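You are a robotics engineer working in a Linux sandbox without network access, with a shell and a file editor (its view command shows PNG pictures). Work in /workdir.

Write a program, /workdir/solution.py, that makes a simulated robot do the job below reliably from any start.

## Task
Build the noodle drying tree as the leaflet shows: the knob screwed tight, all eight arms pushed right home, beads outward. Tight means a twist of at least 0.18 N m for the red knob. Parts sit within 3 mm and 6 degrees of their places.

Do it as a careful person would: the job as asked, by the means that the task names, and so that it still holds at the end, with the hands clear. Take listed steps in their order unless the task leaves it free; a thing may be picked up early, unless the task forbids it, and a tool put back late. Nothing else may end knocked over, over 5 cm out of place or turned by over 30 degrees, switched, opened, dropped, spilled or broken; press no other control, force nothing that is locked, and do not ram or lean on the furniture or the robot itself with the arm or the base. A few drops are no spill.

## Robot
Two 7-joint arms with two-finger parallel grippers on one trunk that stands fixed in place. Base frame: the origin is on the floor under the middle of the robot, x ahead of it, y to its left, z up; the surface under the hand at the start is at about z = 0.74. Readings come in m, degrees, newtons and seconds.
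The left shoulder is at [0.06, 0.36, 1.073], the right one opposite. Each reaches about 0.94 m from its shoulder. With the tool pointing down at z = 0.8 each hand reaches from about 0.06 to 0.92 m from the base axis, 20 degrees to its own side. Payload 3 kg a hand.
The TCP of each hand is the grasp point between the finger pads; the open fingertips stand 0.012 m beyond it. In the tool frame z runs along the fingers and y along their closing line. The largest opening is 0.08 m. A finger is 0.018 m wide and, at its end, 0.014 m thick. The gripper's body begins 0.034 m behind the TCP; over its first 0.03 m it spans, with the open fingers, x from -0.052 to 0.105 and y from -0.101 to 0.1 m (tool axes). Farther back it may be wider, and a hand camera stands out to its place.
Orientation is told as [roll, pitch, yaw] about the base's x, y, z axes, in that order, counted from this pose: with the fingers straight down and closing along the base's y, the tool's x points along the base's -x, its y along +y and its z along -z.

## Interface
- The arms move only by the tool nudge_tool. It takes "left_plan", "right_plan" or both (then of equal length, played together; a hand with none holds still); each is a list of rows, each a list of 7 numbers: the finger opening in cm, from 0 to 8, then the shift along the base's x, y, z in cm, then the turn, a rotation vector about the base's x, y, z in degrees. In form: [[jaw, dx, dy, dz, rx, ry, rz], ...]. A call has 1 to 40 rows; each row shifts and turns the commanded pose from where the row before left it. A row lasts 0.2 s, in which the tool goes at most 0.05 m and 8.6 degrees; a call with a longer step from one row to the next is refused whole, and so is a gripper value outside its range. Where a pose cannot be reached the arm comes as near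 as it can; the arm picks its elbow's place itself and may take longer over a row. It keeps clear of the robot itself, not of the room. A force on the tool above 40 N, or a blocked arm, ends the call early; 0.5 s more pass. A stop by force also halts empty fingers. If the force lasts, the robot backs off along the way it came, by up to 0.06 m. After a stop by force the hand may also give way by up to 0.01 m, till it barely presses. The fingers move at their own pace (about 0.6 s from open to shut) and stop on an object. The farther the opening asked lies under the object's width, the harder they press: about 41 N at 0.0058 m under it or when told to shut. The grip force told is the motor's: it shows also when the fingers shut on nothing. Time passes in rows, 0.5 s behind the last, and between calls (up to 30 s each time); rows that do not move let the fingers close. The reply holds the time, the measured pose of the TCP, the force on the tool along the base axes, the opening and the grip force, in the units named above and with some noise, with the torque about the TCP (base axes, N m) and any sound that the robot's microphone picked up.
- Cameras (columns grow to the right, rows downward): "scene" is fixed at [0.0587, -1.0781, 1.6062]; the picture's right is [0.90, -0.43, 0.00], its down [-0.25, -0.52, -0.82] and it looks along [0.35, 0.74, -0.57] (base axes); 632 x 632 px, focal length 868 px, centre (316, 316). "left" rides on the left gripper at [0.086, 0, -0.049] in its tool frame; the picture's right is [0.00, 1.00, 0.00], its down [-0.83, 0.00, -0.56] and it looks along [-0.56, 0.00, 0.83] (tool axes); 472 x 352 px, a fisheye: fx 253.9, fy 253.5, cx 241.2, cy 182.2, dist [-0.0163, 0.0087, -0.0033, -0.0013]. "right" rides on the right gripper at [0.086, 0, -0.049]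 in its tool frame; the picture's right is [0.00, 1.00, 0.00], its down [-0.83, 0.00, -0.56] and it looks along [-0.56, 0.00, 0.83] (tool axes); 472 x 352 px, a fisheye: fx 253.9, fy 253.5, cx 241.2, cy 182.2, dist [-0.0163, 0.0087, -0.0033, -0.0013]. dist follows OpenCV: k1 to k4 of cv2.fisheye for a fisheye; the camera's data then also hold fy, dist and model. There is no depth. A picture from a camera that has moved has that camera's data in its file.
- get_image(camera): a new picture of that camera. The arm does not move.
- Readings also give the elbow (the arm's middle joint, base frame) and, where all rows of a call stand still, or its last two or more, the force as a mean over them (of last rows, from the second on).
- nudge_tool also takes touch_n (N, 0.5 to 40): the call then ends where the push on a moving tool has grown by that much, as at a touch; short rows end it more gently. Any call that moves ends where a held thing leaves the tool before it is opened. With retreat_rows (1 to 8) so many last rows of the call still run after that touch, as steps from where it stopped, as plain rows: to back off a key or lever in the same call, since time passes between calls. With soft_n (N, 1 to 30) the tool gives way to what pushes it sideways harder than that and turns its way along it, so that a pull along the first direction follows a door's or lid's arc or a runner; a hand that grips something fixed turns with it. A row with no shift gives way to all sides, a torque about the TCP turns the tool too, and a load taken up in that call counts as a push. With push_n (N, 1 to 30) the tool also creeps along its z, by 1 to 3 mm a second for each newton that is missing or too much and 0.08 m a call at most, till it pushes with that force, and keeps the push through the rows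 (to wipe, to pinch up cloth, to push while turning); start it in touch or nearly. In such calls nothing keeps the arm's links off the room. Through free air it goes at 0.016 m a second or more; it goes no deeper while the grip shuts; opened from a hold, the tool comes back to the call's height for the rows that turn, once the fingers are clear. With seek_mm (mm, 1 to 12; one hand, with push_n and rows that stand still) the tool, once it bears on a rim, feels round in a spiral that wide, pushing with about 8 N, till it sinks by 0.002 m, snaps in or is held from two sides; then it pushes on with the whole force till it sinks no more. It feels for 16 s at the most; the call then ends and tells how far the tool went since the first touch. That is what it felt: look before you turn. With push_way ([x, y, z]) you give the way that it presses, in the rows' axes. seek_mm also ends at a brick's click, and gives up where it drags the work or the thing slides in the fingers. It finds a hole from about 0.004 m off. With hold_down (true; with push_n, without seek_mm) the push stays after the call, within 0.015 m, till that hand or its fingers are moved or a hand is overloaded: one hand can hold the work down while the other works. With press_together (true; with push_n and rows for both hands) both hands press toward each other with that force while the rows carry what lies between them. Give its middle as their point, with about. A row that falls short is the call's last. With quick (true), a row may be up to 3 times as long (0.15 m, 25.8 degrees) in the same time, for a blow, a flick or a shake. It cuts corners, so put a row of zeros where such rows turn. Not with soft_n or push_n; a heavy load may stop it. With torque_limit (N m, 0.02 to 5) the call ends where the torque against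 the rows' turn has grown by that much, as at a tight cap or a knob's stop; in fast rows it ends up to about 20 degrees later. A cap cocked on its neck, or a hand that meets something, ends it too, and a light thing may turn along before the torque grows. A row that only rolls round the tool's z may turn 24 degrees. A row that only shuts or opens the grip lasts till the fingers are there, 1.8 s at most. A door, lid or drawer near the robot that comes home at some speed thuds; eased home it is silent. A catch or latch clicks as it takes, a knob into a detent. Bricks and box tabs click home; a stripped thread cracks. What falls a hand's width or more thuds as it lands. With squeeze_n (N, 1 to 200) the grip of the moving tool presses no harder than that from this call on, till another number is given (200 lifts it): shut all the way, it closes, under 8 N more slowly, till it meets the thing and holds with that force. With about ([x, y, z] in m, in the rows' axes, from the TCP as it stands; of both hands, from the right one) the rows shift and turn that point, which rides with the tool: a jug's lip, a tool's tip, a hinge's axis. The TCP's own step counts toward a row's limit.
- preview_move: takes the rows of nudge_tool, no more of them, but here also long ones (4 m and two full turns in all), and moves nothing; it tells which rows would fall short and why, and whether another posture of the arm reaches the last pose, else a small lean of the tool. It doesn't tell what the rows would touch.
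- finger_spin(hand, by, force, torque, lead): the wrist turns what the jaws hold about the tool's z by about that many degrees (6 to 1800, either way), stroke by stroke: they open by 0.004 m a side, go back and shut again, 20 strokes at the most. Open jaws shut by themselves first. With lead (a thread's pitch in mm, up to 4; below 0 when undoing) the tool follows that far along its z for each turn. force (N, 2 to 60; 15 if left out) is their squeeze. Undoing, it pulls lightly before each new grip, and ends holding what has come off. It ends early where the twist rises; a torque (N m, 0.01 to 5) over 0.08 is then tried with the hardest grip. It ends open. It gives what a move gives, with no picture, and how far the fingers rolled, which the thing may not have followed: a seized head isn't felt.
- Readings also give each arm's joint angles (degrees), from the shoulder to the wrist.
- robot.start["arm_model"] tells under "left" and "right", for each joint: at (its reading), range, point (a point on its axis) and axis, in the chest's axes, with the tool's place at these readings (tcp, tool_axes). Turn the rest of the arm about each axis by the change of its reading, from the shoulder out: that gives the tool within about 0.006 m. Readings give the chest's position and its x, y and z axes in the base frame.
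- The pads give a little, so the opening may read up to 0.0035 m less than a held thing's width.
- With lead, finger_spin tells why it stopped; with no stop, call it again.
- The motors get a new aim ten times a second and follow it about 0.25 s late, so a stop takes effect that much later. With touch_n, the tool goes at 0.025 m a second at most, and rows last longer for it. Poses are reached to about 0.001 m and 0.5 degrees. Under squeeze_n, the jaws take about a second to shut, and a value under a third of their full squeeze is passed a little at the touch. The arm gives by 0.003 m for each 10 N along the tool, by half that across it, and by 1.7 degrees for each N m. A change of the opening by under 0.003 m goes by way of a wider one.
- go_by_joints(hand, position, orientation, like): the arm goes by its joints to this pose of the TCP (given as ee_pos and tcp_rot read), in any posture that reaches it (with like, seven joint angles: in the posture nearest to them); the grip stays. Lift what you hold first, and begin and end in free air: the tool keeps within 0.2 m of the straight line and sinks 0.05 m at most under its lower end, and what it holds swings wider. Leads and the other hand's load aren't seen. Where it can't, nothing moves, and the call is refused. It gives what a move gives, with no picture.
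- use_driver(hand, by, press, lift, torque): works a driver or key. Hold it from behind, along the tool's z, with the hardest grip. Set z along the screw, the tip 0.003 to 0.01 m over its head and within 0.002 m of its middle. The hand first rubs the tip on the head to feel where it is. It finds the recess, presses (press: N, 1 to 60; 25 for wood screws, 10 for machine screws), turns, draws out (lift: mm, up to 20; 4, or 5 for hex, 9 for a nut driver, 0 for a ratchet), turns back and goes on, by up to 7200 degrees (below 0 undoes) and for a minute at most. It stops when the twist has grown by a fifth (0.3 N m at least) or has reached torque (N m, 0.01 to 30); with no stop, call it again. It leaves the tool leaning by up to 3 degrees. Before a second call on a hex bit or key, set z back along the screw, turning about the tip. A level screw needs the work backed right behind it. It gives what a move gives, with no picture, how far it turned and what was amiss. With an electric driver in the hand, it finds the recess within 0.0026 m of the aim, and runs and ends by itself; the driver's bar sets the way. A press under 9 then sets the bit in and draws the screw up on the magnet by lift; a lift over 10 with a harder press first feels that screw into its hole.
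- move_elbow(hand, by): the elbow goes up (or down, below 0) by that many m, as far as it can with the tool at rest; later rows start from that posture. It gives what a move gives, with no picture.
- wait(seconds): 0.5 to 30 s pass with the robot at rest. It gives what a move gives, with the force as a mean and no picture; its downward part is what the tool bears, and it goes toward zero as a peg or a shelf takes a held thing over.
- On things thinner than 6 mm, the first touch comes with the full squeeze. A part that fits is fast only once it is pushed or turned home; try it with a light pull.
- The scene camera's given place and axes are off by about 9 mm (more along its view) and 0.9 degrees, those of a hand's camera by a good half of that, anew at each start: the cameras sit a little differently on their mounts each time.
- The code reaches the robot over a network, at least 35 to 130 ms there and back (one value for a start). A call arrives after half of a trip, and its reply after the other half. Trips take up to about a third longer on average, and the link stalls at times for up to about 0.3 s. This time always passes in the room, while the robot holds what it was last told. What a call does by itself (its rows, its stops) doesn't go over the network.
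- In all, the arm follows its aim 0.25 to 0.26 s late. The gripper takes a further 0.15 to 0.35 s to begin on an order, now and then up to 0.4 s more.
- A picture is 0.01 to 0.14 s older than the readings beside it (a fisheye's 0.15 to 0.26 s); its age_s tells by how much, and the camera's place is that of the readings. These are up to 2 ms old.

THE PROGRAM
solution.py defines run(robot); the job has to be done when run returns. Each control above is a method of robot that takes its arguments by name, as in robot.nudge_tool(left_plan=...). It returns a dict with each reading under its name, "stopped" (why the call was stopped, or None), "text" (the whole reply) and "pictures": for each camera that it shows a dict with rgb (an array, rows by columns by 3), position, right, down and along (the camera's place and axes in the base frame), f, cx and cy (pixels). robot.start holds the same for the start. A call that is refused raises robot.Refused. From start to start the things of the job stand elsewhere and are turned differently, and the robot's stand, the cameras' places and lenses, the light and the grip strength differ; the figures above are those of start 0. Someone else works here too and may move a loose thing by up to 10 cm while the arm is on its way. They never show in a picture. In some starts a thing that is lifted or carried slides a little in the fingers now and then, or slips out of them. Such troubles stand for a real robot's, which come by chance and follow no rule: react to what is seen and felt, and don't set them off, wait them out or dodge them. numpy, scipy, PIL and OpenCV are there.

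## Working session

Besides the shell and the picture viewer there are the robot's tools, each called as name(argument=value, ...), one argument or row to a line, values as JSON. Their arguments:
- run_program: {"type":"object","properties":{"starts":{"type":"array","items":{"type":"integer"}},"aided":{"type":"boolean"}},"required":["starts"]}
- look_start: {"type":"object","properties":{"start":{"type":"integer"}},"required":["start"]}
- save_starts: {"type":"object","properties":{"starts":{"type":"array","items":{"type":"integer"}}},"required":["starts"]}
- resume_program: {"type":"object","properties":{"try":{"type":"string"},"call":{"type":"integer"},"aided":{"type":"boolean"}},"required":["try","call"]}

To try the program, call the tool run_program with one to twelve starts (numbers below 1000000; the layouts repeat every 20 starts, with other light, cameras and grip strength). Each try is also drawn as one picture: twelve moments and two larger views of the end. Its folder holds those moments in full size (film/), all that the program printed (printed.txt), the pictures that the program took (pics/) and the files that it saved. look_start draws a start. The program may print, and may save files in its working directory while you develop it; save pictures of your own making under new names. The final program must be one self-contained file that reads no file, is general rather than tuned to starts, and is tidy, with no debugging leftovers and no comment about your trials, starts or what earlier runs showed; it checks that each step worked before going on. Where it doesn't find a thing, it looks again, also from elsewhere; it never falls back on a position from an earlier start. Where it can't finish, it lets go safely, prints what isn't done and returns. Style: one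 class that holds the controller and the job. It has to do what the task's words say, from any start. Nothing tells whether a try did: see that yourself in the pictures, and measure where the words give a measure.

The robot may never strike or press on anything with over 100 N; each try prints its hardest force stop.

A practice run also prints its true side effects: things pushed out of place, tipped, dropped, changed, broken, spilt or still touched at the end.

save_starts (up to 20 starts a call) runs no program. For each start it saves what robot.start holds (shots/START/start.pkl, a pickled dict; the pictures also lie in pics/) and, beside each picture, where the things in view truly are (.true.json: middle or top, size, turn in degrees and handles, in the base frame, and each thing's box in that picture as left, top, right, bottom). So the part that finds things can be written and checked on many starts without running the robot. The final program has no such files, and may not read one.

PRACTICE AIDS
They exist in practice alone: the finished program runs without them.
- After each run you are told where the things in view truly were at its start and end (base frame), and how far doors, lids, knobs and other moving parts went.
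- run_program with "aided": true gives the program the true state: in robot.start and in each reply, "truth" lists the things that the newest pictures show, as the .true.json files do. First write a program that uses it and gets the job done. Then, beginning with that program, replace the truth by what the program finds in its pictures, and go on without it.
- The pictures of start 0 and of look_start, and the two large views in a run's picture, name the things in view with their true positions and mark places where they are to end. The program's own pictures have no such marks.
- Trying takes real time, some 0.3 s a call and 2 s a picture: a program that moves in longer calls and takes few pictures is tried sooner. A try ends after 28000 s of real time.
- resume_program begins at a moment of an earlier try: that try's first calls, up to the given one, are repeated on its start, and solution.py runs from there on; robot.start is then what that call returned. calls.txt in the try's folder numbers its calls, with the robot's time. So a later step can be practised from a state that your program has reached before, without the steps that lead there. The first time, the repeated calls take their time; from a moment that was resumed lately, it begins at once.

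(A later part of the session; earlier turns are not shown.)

```bash
cd /workdir; ls; ls src dev runs; wc -l src/*.py dev/hooks.py; cat dev/mk.sh; cat src/a_geom.py
```

```text
dev
pics
runs
shots
solution.py
src
start0
dev:
D.pkl
Dl.pkl
a.png
b.png
base.py
base2.py
c1.py
cam.py
e1.py
e10.py
e11.py
e12.py
e2.py
e3.py
e4.py
e5.py
e6.py
e7.py
e8.py
e9.py
eng.py
hooks.py
k1.py
k2.py
lay.pkl
lay.py
m0.png
m12.png
m18.png
m6.png
mk.sh
mont.py
off.py
off0r.npy
r1.py
show.py
t1.py
t2.py
t3.py
t4.py
t5.py
t6.py
t7.py
v1.py
v2.py

runs:
002_start0
003_start0
004_start0
005_start0
006_start0
007_start0
008_start0
009_start0
010_start0
011_start0
012_start0
013_start0
014_start0
014_start1
014_start10
014_start11
014_start2
014_start3
014_start4
014_start5
014_start6
014_start7
014_start8
014_start9
015_start0

src:
a_geom.py
b_vision.py
c_class.py
  219 src/a_geom.py
  322 src/b_vision.py
  426 src/c_class.py
   47 dev/hooks.py
 1014 total
#!/bin/bash
cd /workdir; cat src/a_geom.py src/b_vision.py src/c_class.py $(ls src/d_*.py 2>/dev/null) dev/hooks.py dev/$1.py > solution.py; python3 -c "exec(open('/workdir/solution.py').read().split('# ---- development hooks')[0])"
"""Builds the noodle drying tree: post into the foot, hub, knob, then the eight arms.

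Lengths are in metres and angles in degrees. A pose is a 4 x 4 matrix. Every part has its own
frame with z along its axis and the origin at the end that goes in first.
"""
import itertools
from types import SimpleNamespace

import cv2
import numpy as np
from scipy import ndimage
from scipy.spatial.transform import Rotation

HANDS = ("left", "right")
UP = np.array([0.0, 0.0, 1.0])
inv = np.linalg.inv
norm = np.linalg.norm


# ---------------------------------------------------------------- poses

def unit(v):
    return v / np.maximum(norm(v, axis=-1, keepdims=True), 1e-12)


def move(*offset):
    pose = np.eye(4)
    pose[:3, 3] = np.ravel(offset)
    return pose


def turn(*vector):
    pose = np.eye(4)
    pose[:3, :3] = Rotation.from_rotvec(np.ravel(vector), degrees=True).as_matrix()
    return pose


def yawed(angle):
    return turn(0, 0, angle)


def rotvec(poses):
    return Rotation.from_matrix(poses[..., :3, :3]).as_rotvec(degrees=True)


def apply(pose, points):
    return np.asarray(points) @ np.swapaxes(pose[..., :3, :3], -1, -2) + (
        pose[..., None, :3, 3] if pose.ndim > 2 else pose[:3, 3])


def heading(vector):
    return np.degrees(np.arctan2(vector[1], vector[0]))


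def wrap(angle, period=360):
    return (angle + period / 2) % period - period / 2


def twist_between(start, end):
    """The part of the turn from start to end that goes about the vertical."""
    quat = Rotation.from_matrix(end[:3, :3] @ start[:3, :3].T).as_quat()
    return wrap(2 * np.degrees(np.arctan2(quat[2], quat[3])))


def rows_to(start, end, step, way_round=0):
    """Poses on the straight way to end and one more at rest; way_round adds whole turns about the vertical."""
    twist = twist_between(start, end)
    tilt = rotvec(yawed(-twist) @ end @ inv(start))
    twist += 360 * way_round
    offset = end[:3, 3] - start[:3, 3]
    count = int(np.ceil(max(norm(offset) / step, np.hypot(twist, norm(tilt)) / 7.5, 1e-3)))
    shares = np.minimum(np.arange(1, count + 2) / count, 1)[:, None]
    turns = Rotation.from_rotvec(shares * UP * twist, degrees=True) * Rotation.from_rotvec(shares * tilt, degrees=True)
    poses = np.tile(np.eye(4), (count + 1, 1, 1))
    poses[:, :3, :3] = turns.as_matrix() @ start[:3, :3]
    poses[:, :3, 3] = start[:3, 3] + shares * offset
    return poses


def evened(poses):
    """The rows after the first pose, with overlong ones split and no more than one at rest in a row."""
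    rows, resting = [], True
    for start, end in zip(poses, poses[1:]):
        still = np.allclose(start, end, atol=1e-6)
        if norm((end - start)[:3, 3]) > 0.048:
            rows.extend(rows_to(start, end, 0.045)[:-1])
        elif not (still and resting):
            rows.append(end)
        resting = still
    return np.array(rows or poses[-1:])


DOWN = turn(0, 180, 0)
LYING = turn(0, 90, 0)


# ---------------------------------------------------------------- the robot's arms and hands

EASY_POSTURE = np.array([0.0, 15, 0, 120, 0, 50, 0])
CAMERA_MOUNT = move(0.086, 0, -0.049) @ turn(0, -34.17, 0) @ yawed(90)
PALM_BOXES = np.array([
    [[-0.030, -0.103, -0.105], [0.030, 0.103, -0.034]],
    [[-0.052, -0.040, -0.085], [0.000, 0.040, -0.043]],
    [[0.000, -0.022, -0.095], [0.112, 0.022, -0.049]],
    [[-0.045, -0.045, -0.200], [0.045, 0.045, -0.100]],
])


def finger_boxes(opening):
    half = opening / 2
    one = np.array([[[-0.009, half, -0.020], [0.009, half + 0.014, 0.012]],
                    [[-0.011, half, -0.036], [0.011, half + 0.026, -0.020]]])
    return np.concatenate([one, np.sort(one * [1, -1, 1], axis=1)])


def arm_from_model(model, chest):
    tool = move(model["tcp"])
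    tool[:3, :3] = Rotation.from_matrix(np.array(model["tool_axes"]).T).as_matrix()
    axes = unit(np.array(model["axis"]) @ chest[:3, :3].T)
    low, high = np.array(model["range"]).T
    return SimpleNamespace(at=np.array(model["at"]), low=low, high=high, axes=axes,
                           points=apply(chest, model["point"]), tool=chest @ tool,
                           cross=np.cross(np.eye(3), axes[:, None]))


def forward(arm, joints):
    """Tool poses and the joints' points and axes for a batch of joint angles."""
    angles = np.radians(joints - arm.at)[..., None, None]
    turns = np.eye(3) + np.sin(angles) * arm.cross + (1 - np.cos(angles)) * (arm.cross @ arm.cross)
    steps = np.tile(np.eye(4), (len(joints), 7, 1, 1))
    steps[..., :3, :3] = turns
    steps[..., :3, 3] = arm.points - np.einsum("njab,jb->nja", turns, arm.points)
    for j in range(1, 7):
        steps[:, j] = steps[:, j - 1] @ steps[:, j]
    points = np.einsum("njab,jb->nja", steps[..., :3, :3], arm.points) + steps[..., :3, 3]
    return steps[:, 6] @ arm.tool, points, np.einsum("njab,jb->nja", steps[..., :3, :3], arm.axes)


def inverse(arm, goals, joints, rounds, relax=0.0, free_roll=False):
    """Damped least squares from the given joints; returns the joints and what is still missing."""
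    low, high = arm.low.copy(), arm.high.copy()
    if free_roll:
        low[6], high[6] = -np.inf, np.inf
    for round_no in range(rounds + 1):
        tools, points, axes = forward(arm, joints)
        change = goals[:, :3, :3] @ np.swapaxes(tools[:, :3, :3], 1, 2)
        error = np.c_[goals[:, :3, 3] - tools[:, :3, 3], 0.2 * np.radians(rotvec(change))]
        miss = norm(error, axis=1)
        if round_no == rounds:
            break
        error *= np.minimum(1, 0.1 / np.maximum(miss, 1e-9))[:, None]
        jacobian = np.concatenate([np.cross(axes, tools[:, None, :3, 3] - points), 0.2 * axes], 2)
        pull = np.radians(EASY_POSTURE - joints) * [0.3, 0, 1, 0, 0.3, 0, 0] * relax * (round_no < rounds - 4)
        error -= np.einsum("nja,nj->na", jacobian, pull)
        gram = np.swapaxes(jacobian, 1, 2) @ jacobian + 2e-4 * np.eye(6)
        step = pull + (jacobian @ np.linalg.solve(gram, error[..., None]))[..., 0]
        joints = np.clip(joints + np.degrees(np.clip(step, -0.5, 0.5)), low, high)
    if free_roll:
        middle = (arm.low[6] + arm.high[6]) / 2
        joints[:, 6] = middle + wrap(joints[:, 6] - middle)
    return joints, miss


def posture_for(arm, goals):
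    """The relaxed, elbow-up joint angles for each goal, and by how much they miss it."""
    offset = goals[:, :3, 3] - arm.points[0]
    bearing = np.degrees(np.arctan2(offset[:, 1], offset[:, 0]))
    seed = np.tile(EASY_POSTURE, (len(goals), 1))
    zero = forward(arm, EASY_POSTURE[None])[0][0, :3, 3] - arm.points[0]
    seed[:, 0] = wrap(bearing - heading(zero)) * arm.axes[0, 2]
    tools, _, axes = forward(arm, seed)
    change = Rotation.from_matrix(goals[:, :3, :3] @ np.swapaxes(tools[:, :3, :3], 1, 2)).as_quat()
    seed[:, 6] = 2 * np.degrees(np.arctan2((change[:, :3] * axes[:, 6]).sum(1), change[:, 3]))
    return inverse(arm, goals, seed, 22, relax=0.4, free_roll=True)


def strain(arm, joints, miss):
    """Cost of postures: out of reach, near a joint's end, or nearly stretched."""
    room = np.minimum(joints - arm.low, arm.high - joints)
    tight = np.maximum(0, 1 - room / [20, 15, 20, 8, 20, 15, 20])
    stretched = np.maximum(0, (70 - joints[:, 3]) / 28)
    return 6 * (tight ** 2).sum(1) + 3 * stretched ** 3 + 4000 * np.maximum(0, miss - 0.0015)


def link_balls(arm, joints):
    """Balls (centres, radii) that cover the wrist and the forearm."""
    tools, points, axes = forward(arm, joints)
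    wrist, elbow = points[:, 5], points[:, 3]
    flange = tools[:, :3, 3] - 0.21 * tools[:, :3, 2]
    centres = [flange, flange - 0.035 * tools[:, :3, 2], wrist + 0.04 * axes[:, 5], wrist - 0.04 * axes[:, 5]]
    centres += [wrist + share * (elbow - wrist) for share in (0.2, 0.4, 0.65)]
    return np.stack(centres, 1), np.array([0.055, 0.055, 0.06, 0.06, 0.085, 0.08, 0.07])


def box_gaps(tools, boxes, balls):
    """Distance from each ball to the nearest of the boxes, for each tool pose."""
    local = ((balls[:, :3] - tools[:, None, :3, 3]) @ tools[:, :3, :3]).astype(np.float32)
    nearest = np.full(local.shape[:2], np.inf, np.float32)
    for low, high in boxes.astype(np.float32):
        outside = np.maximum(np.abs(local - (low + high) / 2) - (high - low) / 2, 0)
        nearest = np.minimum(nearest, np.einsum("nmk,nmk->nm", outside, outside))
    return np.sqrt(nearest) - balls[:, 3]


def ball_gaps(centres, radii, balls):
    """Distance from each ball to the nearest of a moving set of balls, for each place of the set."""
    squares = ((centres ** 2).sum(2)[..., None] + (balls[:, :3] ** 2).sum(1) - 2 * centres @ balls[:, :3].T)
    return (np.sqrt(np.maximum(squares, 0)) - radii[:, None]).min(1) - balls[:, 3]


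def lowest(tools, boxes):
    middle, half = boxes.mean(1), (boxes[:, 1] - boxes[:, 0]) / 2
    return (tools[:, 2, 3, None] + tools[:, 2, :3] @ middle.T - np.abs(tools[:, 2, :3]) @ half.T).min(1)


def squeeze(gap, wanted):
    """Cost of a gap that is smaller than wanted; steep once the things would touch."""
    short = np.maximum(0, 1 - gap / wanted)
    return 4 * short ** 2 + np.where(gap <= 0, 30 - 2000 * gap, 0)
```

```bash
cd /workdir; cat src/b_vision.py
```

```text
# ---------------------------------------------------------------- the parts

SOCKET_FLOOR, SOCKET_TOP = 0.025, 0.055
POST_SHOULDER, POST_TENON, POST_LENGTH = 0.185, 0.222, 0.231
HUB_RADIUS, HUB_HEIGHT, HOLE_HEIGHT, HOLE_BOTTOM = 0.038, 0.038, 0.013, 0.014
BEAD_PLACE, REST_HEIGHT = 0.130, 0.0227

EDGE_COLOURS = {
    "green": (-0.3, 1, -0.7), "wood": (1, 0, -1), "red": (1, -1, 0), "dark": (-0.33, -0.34, -0.33),
    "light": (0.33, 0.34, 0.33), "brown": (-0.2, -0.4, -0.4),
}


def solid(profile_mm, sides, colour):
    """A turned or square body, given as (height, radius) pairs, with its convex edges."""
    z, r = np.array(profile_mm, float).T / 1000
    angle = (np.arange(sides) + 0.5) * 2 * np.pi / sides
    corner = r * (np.sqrt(2) if sides == 4 else 1)
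    corners = np.stack([np.outer(corner, np.cos(angle)), np.outer(corner, np.sin(angle)),
                        np.outer(z, np.ones(sides))], -1)
    facing, dz, dr = angle + np.pi / sides, np.diff(z), np.diff(r)
    faces = unit(np.stack([np.outer(dz, np.cos(facing)), np.outer(dz, np.sin(facing)),
                           np.outer(-dr, np.ones(sides))], -1))
    cap = np.tile(UP, (1, sides, 1))
    bands = np.concatenate([-cap, faces, cap])
    ring, rising = np.diff(np.arctan2(np.r_[-1, -dr, 1], np.r_[0, dz, 0])) > 1e-6, dz > 1e-4
    pairs = [(corners[ring], corners[:-1][rising]), (np.roll(corners, -1, 1)[ring], corners[1:][rising]),
             (bands[:-1][ring], faces[rising]), (bands[1:][ring], np.roll(faces, 1, 1)[rising])]
    edges = [np.concatenate([half.reshape(-1, 3) for half in pair]) for pair in pairs]
    return SimpleNamespace(z=z, r=r, square=sides == 4, colour=colour, edges=edges)


def mouth(pose, radius_mm, square):
    """The rim of a dark hole that opens along the pose's z."""
    if square:
        outward = np.repeat([[1.0, 0, 0], [0, 1, 0], [-1, 0, 0], [0, -1, 0]], 9, 0)
        points = outward + np.tile(np.linspace(-0.8, 0.8, 9), 4)[:, None] * np.cross(UP, outward)
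    else:
        angle = np.arange(16) * np.pi / 8
        points = outward = np.c_[np.cos(angle), np.sin(angle), 0 * angle]
    return SimpleNamespace(colour="dark", edges=None, facing=pose[:3, 2],
                           points=apply(pose, points * radius_mm / 1000), outward=outward @ pose[:3, :3].T)


def hole_pose(number):
    """Where an arm sits in the hub's frame when it is right home."""
    return yawed(45 * number) @ move(HOLE_BOTTOM, 0, HOLE_HEIGHT) @ LYING


SHAPES = {
    "foot": [solid([(0, 85), (22.4, 85), (22.9, 84.5)], 96, "light"),
             solid([(19, 21), (55, 21)], 4, "brown"), mouth(move(0, 0, SOCKET_TOP), 12.5, True)],
    "post": [solid([(0, 10.2), (1.8, 12), (185, 12), (185.01, 7), (219, 7), (222, 4)], 4, "wood")],
    "hub": [solid([(0, 38), (25.3, 38), (25.31, 16.8), (38, 16.8)], 64, "green"),
            mouth(move(0, 0, HUB_HEIGHT), 7.3, True)]
           + [mouth(hole_pose(k) @ move(0, 0, 0.0236), 6.8, False) for k in range(8)],
    "knob": [solid([(0, 12), (10, 12), (10.01, 12.6), (12.3, 16), (25.6, 16), (31, 11.8), (34, 5)], 48, "red")],
    "arm": [solid([(0, 3.5), (1.5, 5), (123, 5)], 48, "wood"),
            solid([(130 - 8.6 * np.cos(a), 8.7 * np.sin(a)) for a in np.radians(np.arange(15, 180, 15))], 24, "red")],
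}


def balls_along(first, last, radius, pitch=0.008):
    z = np.linspace(first, last, int(np.ceil((last - first) / pitch)) + 1)
    return np.c_[0 * z, 0 * z, z, radius + 0 * z]


def balls_round(z, ring, radius, count):
    angle = np.arange(count) * 2 * np.pi / count
    return np.c_[ring * np.cos(angle), ring * np.sin(angle), z + 0 * angle, radius + 0 * angle]


BULK = {
    "foot": np.r_[balls_round(0.009, 0.072, 0.016, 24), balls_round(0.009, 0.045, 0.016, 14),
                  balls_round(0.044, 0.016, 0.015, 8)],
    "post": np.r_[balls_along(0.012, 0.173, 0.016, 0.014), balls_along(0.19, 0.222, 0.01)],
    "hub": np.r_[balls_round(0.013, 0.025, 0.014, 16), balls_round(0.03, 0.008, 0.01, 6)],
    "knob": balls_along(0.01, 0.018, 0.017),
    "arm": np.r_[balls_along(0.004, 0.12, 0.0055), balls_along(BEAD_PLACE, BEAD_PLACE, 0.009)],
}


def bulk(kind, pose):
    return np.c_[apply(pose, BULK[kind][:, :3]), BULK[kind][:, 3]]


def rings(*radii):
    angle = np.arange(12) * np.pi / 6
    return np.concatenate([radius * np.c_[np.cos(angle + radius), np.sin(angle + radius)] for radius in radii])


def lines(first, last, *sides):
    return np.array([(u, v) for u in np.linspace(first, last, 8) for v in sides], float)


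# How each part looks from above: its resting pose, the number of headings to try, the place on its
# axis that is searched for, and spots round that place (in mm) that must or must not have a tint.
PATTERNS = {
    "foot": (np.eye(4), 1, 0, [
        ("white", True, rings(50, 65, 76)), ("table", True, rings(95, 102)), ("white", False, rings(4, 12))]),
    "hub": (np.eye(4), 1, 0, [
        ("green", True, rings(14, 24, 33)), ("green", False, rings(45, 52)), ("white", False, rings(46, 53))]),
    "knob": (np.eye(4), 1, 0, [
        ("red", True, rings(5, 12)), ("red", True, rings(13)), ("red", False, rings(22, 28)),
        ("white", False, rings(23, 29)), ("wood", False, rings(20, 26))]),
    "post": (move(0, 0, 0.012) @ LYING, 120, 0.1, [
        ("wood", True, rings(4, 9)), ("wood", True, lines(-96, -40, -8, 8)), ("wood", True, lines(20, 80, -8, 8)),
        ("wood", True, lines(60, 116, -3, 3)), ("wood", False, lines(92, 120, -12, 12)),
        ("wood", False, lines(-98, 80, -21, 21)), ("wood", False, lines(-120, -105, -6, 6))]),
    "arm": (move(0, 0, REST_HEIGHT) @ LYING, 180, BEAD_PLACE, [
        ("red", True, rings(2, 4.5)), ("wood", True, lines(-126, -70, -2, 2)), ("wood", True, lines(-65, -13, -2, 2)),
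        ("red", False, rings(15)), ("wood", False, lines(-125, -15, -12, 12))]),
}


# ---------------------------------------------------------------- pictures

TABLE_COLOUR = np.array([60.0, 79.0, 98.0])


def nudged(values):
    """A small pose change from three shifts in mm and three turns in degrees."""
    return move(np.asarray(values[:3]) / 1000) @ turn(values[3:6])


def project(lens, points):
    """Pixels of points that are given in the fisheye camera's own axes."""
    across = norm(points[..., :2], axis=-1) + 1e-12
    angle = np.minimum(np.arctan2(across, points[..., 2]), 1.5)
    bent = angle * np.polyval(np.r_[lens.dist[::-1], 1], angle ** 2)
    return points[..., :2] * (bent / across)[..., None] * lens.focal + lens.centre


def sample(image, pixels):
    flat = pixels.reshape(-1, pixels.shape[-2], 2).astype(np.float32)
    values = cv2.remap(image, flat[..., 0], flat[..., 1], cv2.INTER_LINEAR)
    return values.reshape(pixels.shape[:-1] + image.shape[2:])


def clear_pixels(lens, size, mount, opening):
    """Marks the pixels that show the room rather than the hand or the lens's dark corners."""
    mask = np.zeros(size, np.uint8)
    cv2.circle(mask, tuple(int(c) for c in lens.centre), int(1.05 * lens.focal[0]), 1, -1)
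    mask[:3], mask[-3:], mask[:, :3], mask[:, -3:] = 0, 0, 0, 0
    grid = np.array(list(itertools.product(np.linspace(0, 1, 3), repeat=3)))
    knuckle = np.array([[-0.011, opening / 2 + 0.01, -0.036], [0.011, opening / 2 + 0.035, -0.026]])
    boxes = [*finger_boxes(opening), PALM_BOXES[0], knuckle, np.sort(knuckle * [1, -1, 1], axis=0)]
    for low, high in boxes:
        corners = project(lens, apply(inv(mount), low - 0.001 + grid * (high - low + 0.002)))
        if high[1] - low[1] < 0.1:
            cv2.fillConvexPoly(mask, cv2.convexHull(np.round(corners).astype(np.int32)), 0)
    return mask.astype(np.float32)


def tints(rgb):
    """How much each pixel of a white-balanced picture looks like each material, from 0 to 1."""
    def above(value, limit, soft):
        return np.clip((value - limit) / soft + 0.5, 0, 1)

    red, green, blue = np.moveaxis(np.log(rgb + 8), -1, 0)
    warm, cool, bright = red - green, blue - green, green - np.log(TABLE_COLOUR[1] + 8)
    return {
        "table": above(-warm, 0.12, 0.06) * above(cool, 0.07, 0.06),
        "white": above(bright, 0.25, 0.15) * above(0.13, abs(warm), 0.06) * above(0.14, abs(cool), 0.06),
        "green": above(-warm, 0.14, 0.08) * above(-cool, 0.03, 0.08),
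        "red": above(warm, 0.45, 0.15) * above(cool, -0.14, 0.08) * above(red, np.log(65), 0.3),
        "wood": above(warm, 0.05, 0.06) * above(0.42, warm, 0.1) * above(-cool, 0.1, 0.06) * above(bright, -0.4, 0.3),
    }


def seen_from_above(views, cameras, xs, ys, height):
    """Maps of the tints on a level plane, blended from the views in which each spot shows."""
    plane = np.stack([*np.meshgrid(xs, ys), np.full((len(ys), len(xs)), height)], -1)
    total, maps = 1e-6, {}
    for view, camera in zip(views, cameras):
        local = apply(inv(camera), plane)
        pixels = project(view.lens, local)
        weight = (sample(view.well_clear, pixels) > 0.99) * (0.4 / norm(local, axis=-1)) ** 8
        total = total + weight
        for name, image in view.tints.items():
            maps[name] = maps.get(name, 0) + weight * sample(image, pixels)
    return {name: (values / total).astype(np.float32) for name, values in maps.items()}


def match_pattern(kind, maps, xs, ys, table):
    """All places in the maps that look like the part, best first, as (score, pose) pairs."""
    resting, headings, middle, pattern = PATTERNS[kind]
    pitch, border = 1000 * (xs[1] - xs[0]), 60
    width = len(xs) + 2 * border
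    flat = {name: np.pad(maps[name], border).ravel() for name, _, _ in pattern}

    def rate(cells, terms, angle):
        score = 1
        for name, wanted, spots in terms:
            steps = np.round(spots @ yawed(angle)[:2, :2].T / pitch).astype(int) @ [1, width]
            share = flat[name][cells[:, None] + steps].mean(1)
            score = score * (share if wanted else 1 - share)
        return score

    cells = np.flatnonzero(np.pad(maps["on table"], border))
    rough = rate(cells, pattern[:1], 0)
    cells = cells[np.argsort(-rough)[:min(30000 // min(headings, 15), (rough > 0.4).sum())]]
    scores = np.array([rate(cells, pattern, k * 360 / headings) for k in range(headings)])
    best, places = scores.max(0), np.c_[xs[cells % width - border], ys[cells // width - border]]
    found = []
    while len(best) and best.max() > 0.22:
        k = best.argmax()
        place = move(*places[k], table) @ yawed(scores[:, k].argmax() * 360 / headings)
        found.append((float(best[k]), place @ resting @ move(0, 0, -middle)))
        best[norm(places - places[k], axis=1) < (0.016 if kind == "arm" else 0.06)] = 0
    return found


def table_area(table_tint):
    """The filled outline of the largest patch of the table's colour."""
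    labels, _ = ndimage.label(ndimage.binary_opening(table_tint > 0.5, iterations=2))
    area = np.zeros(labels.shape, np.uint8)
    if labels.any():
        rows, columns = np.nonzero(labels == np.bincount(labels[labels > 0]).argmax())
        cv2.fillConvexPoly(area, cv2.convexHull(np.c_[columns, rows].astype(np.int32)), 1)
    return area > 0


def standing_things(views, cameras, table):
    """Balls over everything that stands on the table: what no view can see past to the table."""
    xs, ys, heights = np.arange(0.1, 1.3, 0.02), np.arange(-0.9, 0.9, 0.02), np.arange(0.01, 0.29, 0.025)
    grid = np.stack(np.meshgrid(xs, ys, table + heights, indexing="ij"), -1).transpose(2, 1, 0, 3)
    free = np.zeros(grid.shape[:3], bool)
    for view, camera in zip(views, cameras):
        free |= sample(view.tints["table"] * view.well_clear, project(view.lens, apply(inv(camera), grid))) > 0.5
    ceiling = 0.06 + 2.2 * 0.02 * ndimage.distance_transform_edt(~free[0])
    filled = np.logical_and.accumulate(~free, 0) & (heights[:, None, None] < ceiling)
    filled &= ndimage.binary_erosion(table_area(free[0] * 1.0))
    shell = filled & ~ndimage.binary_erosion(filled, border_value=1)
    return np.c_[grid[shell], np.full(shell.sum(), 0.015)]


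def contour(piece, eye):
    """Points on a piece's outline as seen from eye, with the outward direction at each."""
    if piece.edges is None:
        shown = slice(None if unit(eye - piece.points.mean(0)) @ piece.facing > 0.4 else 0)
        return piece.points[shown], piece.outward[shown]
    first, last, one, other = piece.edges
    a, b = ((eye - first) * one).sum(1), ((eye - first) * other).sum(1)
    rim = a * b < 0
    first, last = first[rim], last[rim]
    outward = unit(abs(b[rim, None]) * one[rim] + abs(a[rim, None]) * other[rim])
    counts = np.maximum(1, np.round(norm(last - first, axis=1) / 0.0015)).astype(int)
    edge = np.repeat(np.arange(len(counts)), counts)
    share = (np.arange(counts.sum()) - np.repeat(np.cumsum(counts) - counts, counts) + 0.5) / counts[edge]
    return first[edge] + share[:, None] * (last - first)[edge], outward[edge]


def outline(shape, pose, view):
    """The visible outline of a shape whose pose is given in the camera's axes."""
    eye = inv(pose)[:3, 3]
    rows = []
    for number, piece in enumerate(shape):
        points, outward = contour(piece, eye)
        steps = np.arange(0.005 if piece.edges is None else -0.1, 0.1, 0.002)
        sight = (points + 0.0006 * outward)[:, None] + unit(eye - points)[:, None] * steps[:, None]
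        shown = np.ones(len(points), bool)
        for other in shape:
            if other.edges is not None:
                radius = abs(sight[..., :2]).max(-1) if other.square else norm(sight[..., :2], axis=-1)
                inside = radius < np.interp(sight[..., 2], other.z, other.r, left=-1, right=-1)
                shown &= ~(inside & ((steps > 0) | (other.colour == piece.colour))).any(1)
        rows.append((points[shown], outward[shown], np.full(shown.sum(), number)))
    points, outward, pieces = (np.concatenate(column) for column in zip(*rows))
    pixels = project(view.lens, apply(pose, points))
    normals = unit(project(view.lens, apply(pose, points + 1e-4 * outward)) - pixels)
    shown = sample(view.clear, pixels[None])[0] > 0.99 if len(points) else np.zeros(0, bool)
    return points[shown], pixels[shown], normals[shown], pieces[shown]


def edge_offsets(view, pixels, normals, colours, reach):
    """How far along each normal the strongest fitting edge lies, and whether there is one."""
    steps = np.arange(-reach - 2, reach + 2.01, 0.5)
    line = pixels[:, None] + normals[:, None] * steps[:, None]
    side = normals[:, None, ::-1] * [-1, 1]
    profile = sum((sample(view.rgb, line + k * side) * colours[:, None]).sum(-1) for k in (-1, 0, 1)) / 3
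    fall = -2 * ndimage.gaussian_filter1d(profile, 1.5, axis=1, order=1)
    peak = fall[:, 3:-3].argmax(1) + 3
    before, top, after = (fall[np.arange(len(peak)), peak + k] for k in (-1, 0, 1))
    offsets = steps[peak] + 0.25 * (before - after) / np.minimum(before - 2 * top + after, -1e-6)
    return offsets, (top > 2.5) & (top >= before) & (top >= after)


def fit_outline(shape, views, place, spread, reaches):
    """Moves a shape until its outline lies on the pictures' edges.

    place(values, view) gives the shape's pose in that view's camera; the values start at zero and
    are expected within spread. Returns them with the share of the outline that found its edge.
    """
    spread = np.array(spread, float)
    values = np.zeros(len(spread))
    colours = np.array([EDGE_COLOURS[piece.colour] for piece in shape])
    for reach in reaches:
        slopes, offsets, found, pieces = [], [], [], []
        for view in views:
            points, pixels, normals, piece = outline(shape, place(values, view), view)
            if len(points):
                offset, good = edge_offsets(view, pixels, normals, colours[piece], reach)
                moved = [project(view.lens, apply(place(values + 0.01 * step, view), points))
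                         for step in np.diag(spread)]
                slopes.append(((np.array(moved) - pixels) * normals).sum(2).T / 0.01)
                offsets.append(offset), found.append(good), pieces.append(piece)
        if sum(map(len, offsets)) < 20:
            return SimpleNamespace(values=values, support=0.0, shares=np.zeros(len(shape)), scatter=np.inf)
        slopes, offsets, found, pieces = map(np.concatenate, (slopes, offsets, found, pieces))
        step = np.zeros(len(spread))
        for scale in np.geomspace(reach, max(0.4, reach / 6), 12):
            weights = 0.5 * found / (1 + ((offsets - slopes @ step) / scale) ** 2) ** 2
            step = np.linalg.solve(slopes.T @ (slopes * weights[:, None]) + np.eye(len(spread)),
                                   slopes.T @ (weights * offsets) - values / spread)
        values = values + step * spread
    misses = np.where(found, abs(offsets - slopes @ step), np.inf)
    shares = np.array([np.mean(misses[pieces == k] < 1) if (pieces == k).sum() > 7 else np.nan
                       for k in range(len(shape))])
    return SimpleNamespace(values=values, support=np.mean(misses < 1), shares=shares, scatter=np.median(misses))
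```

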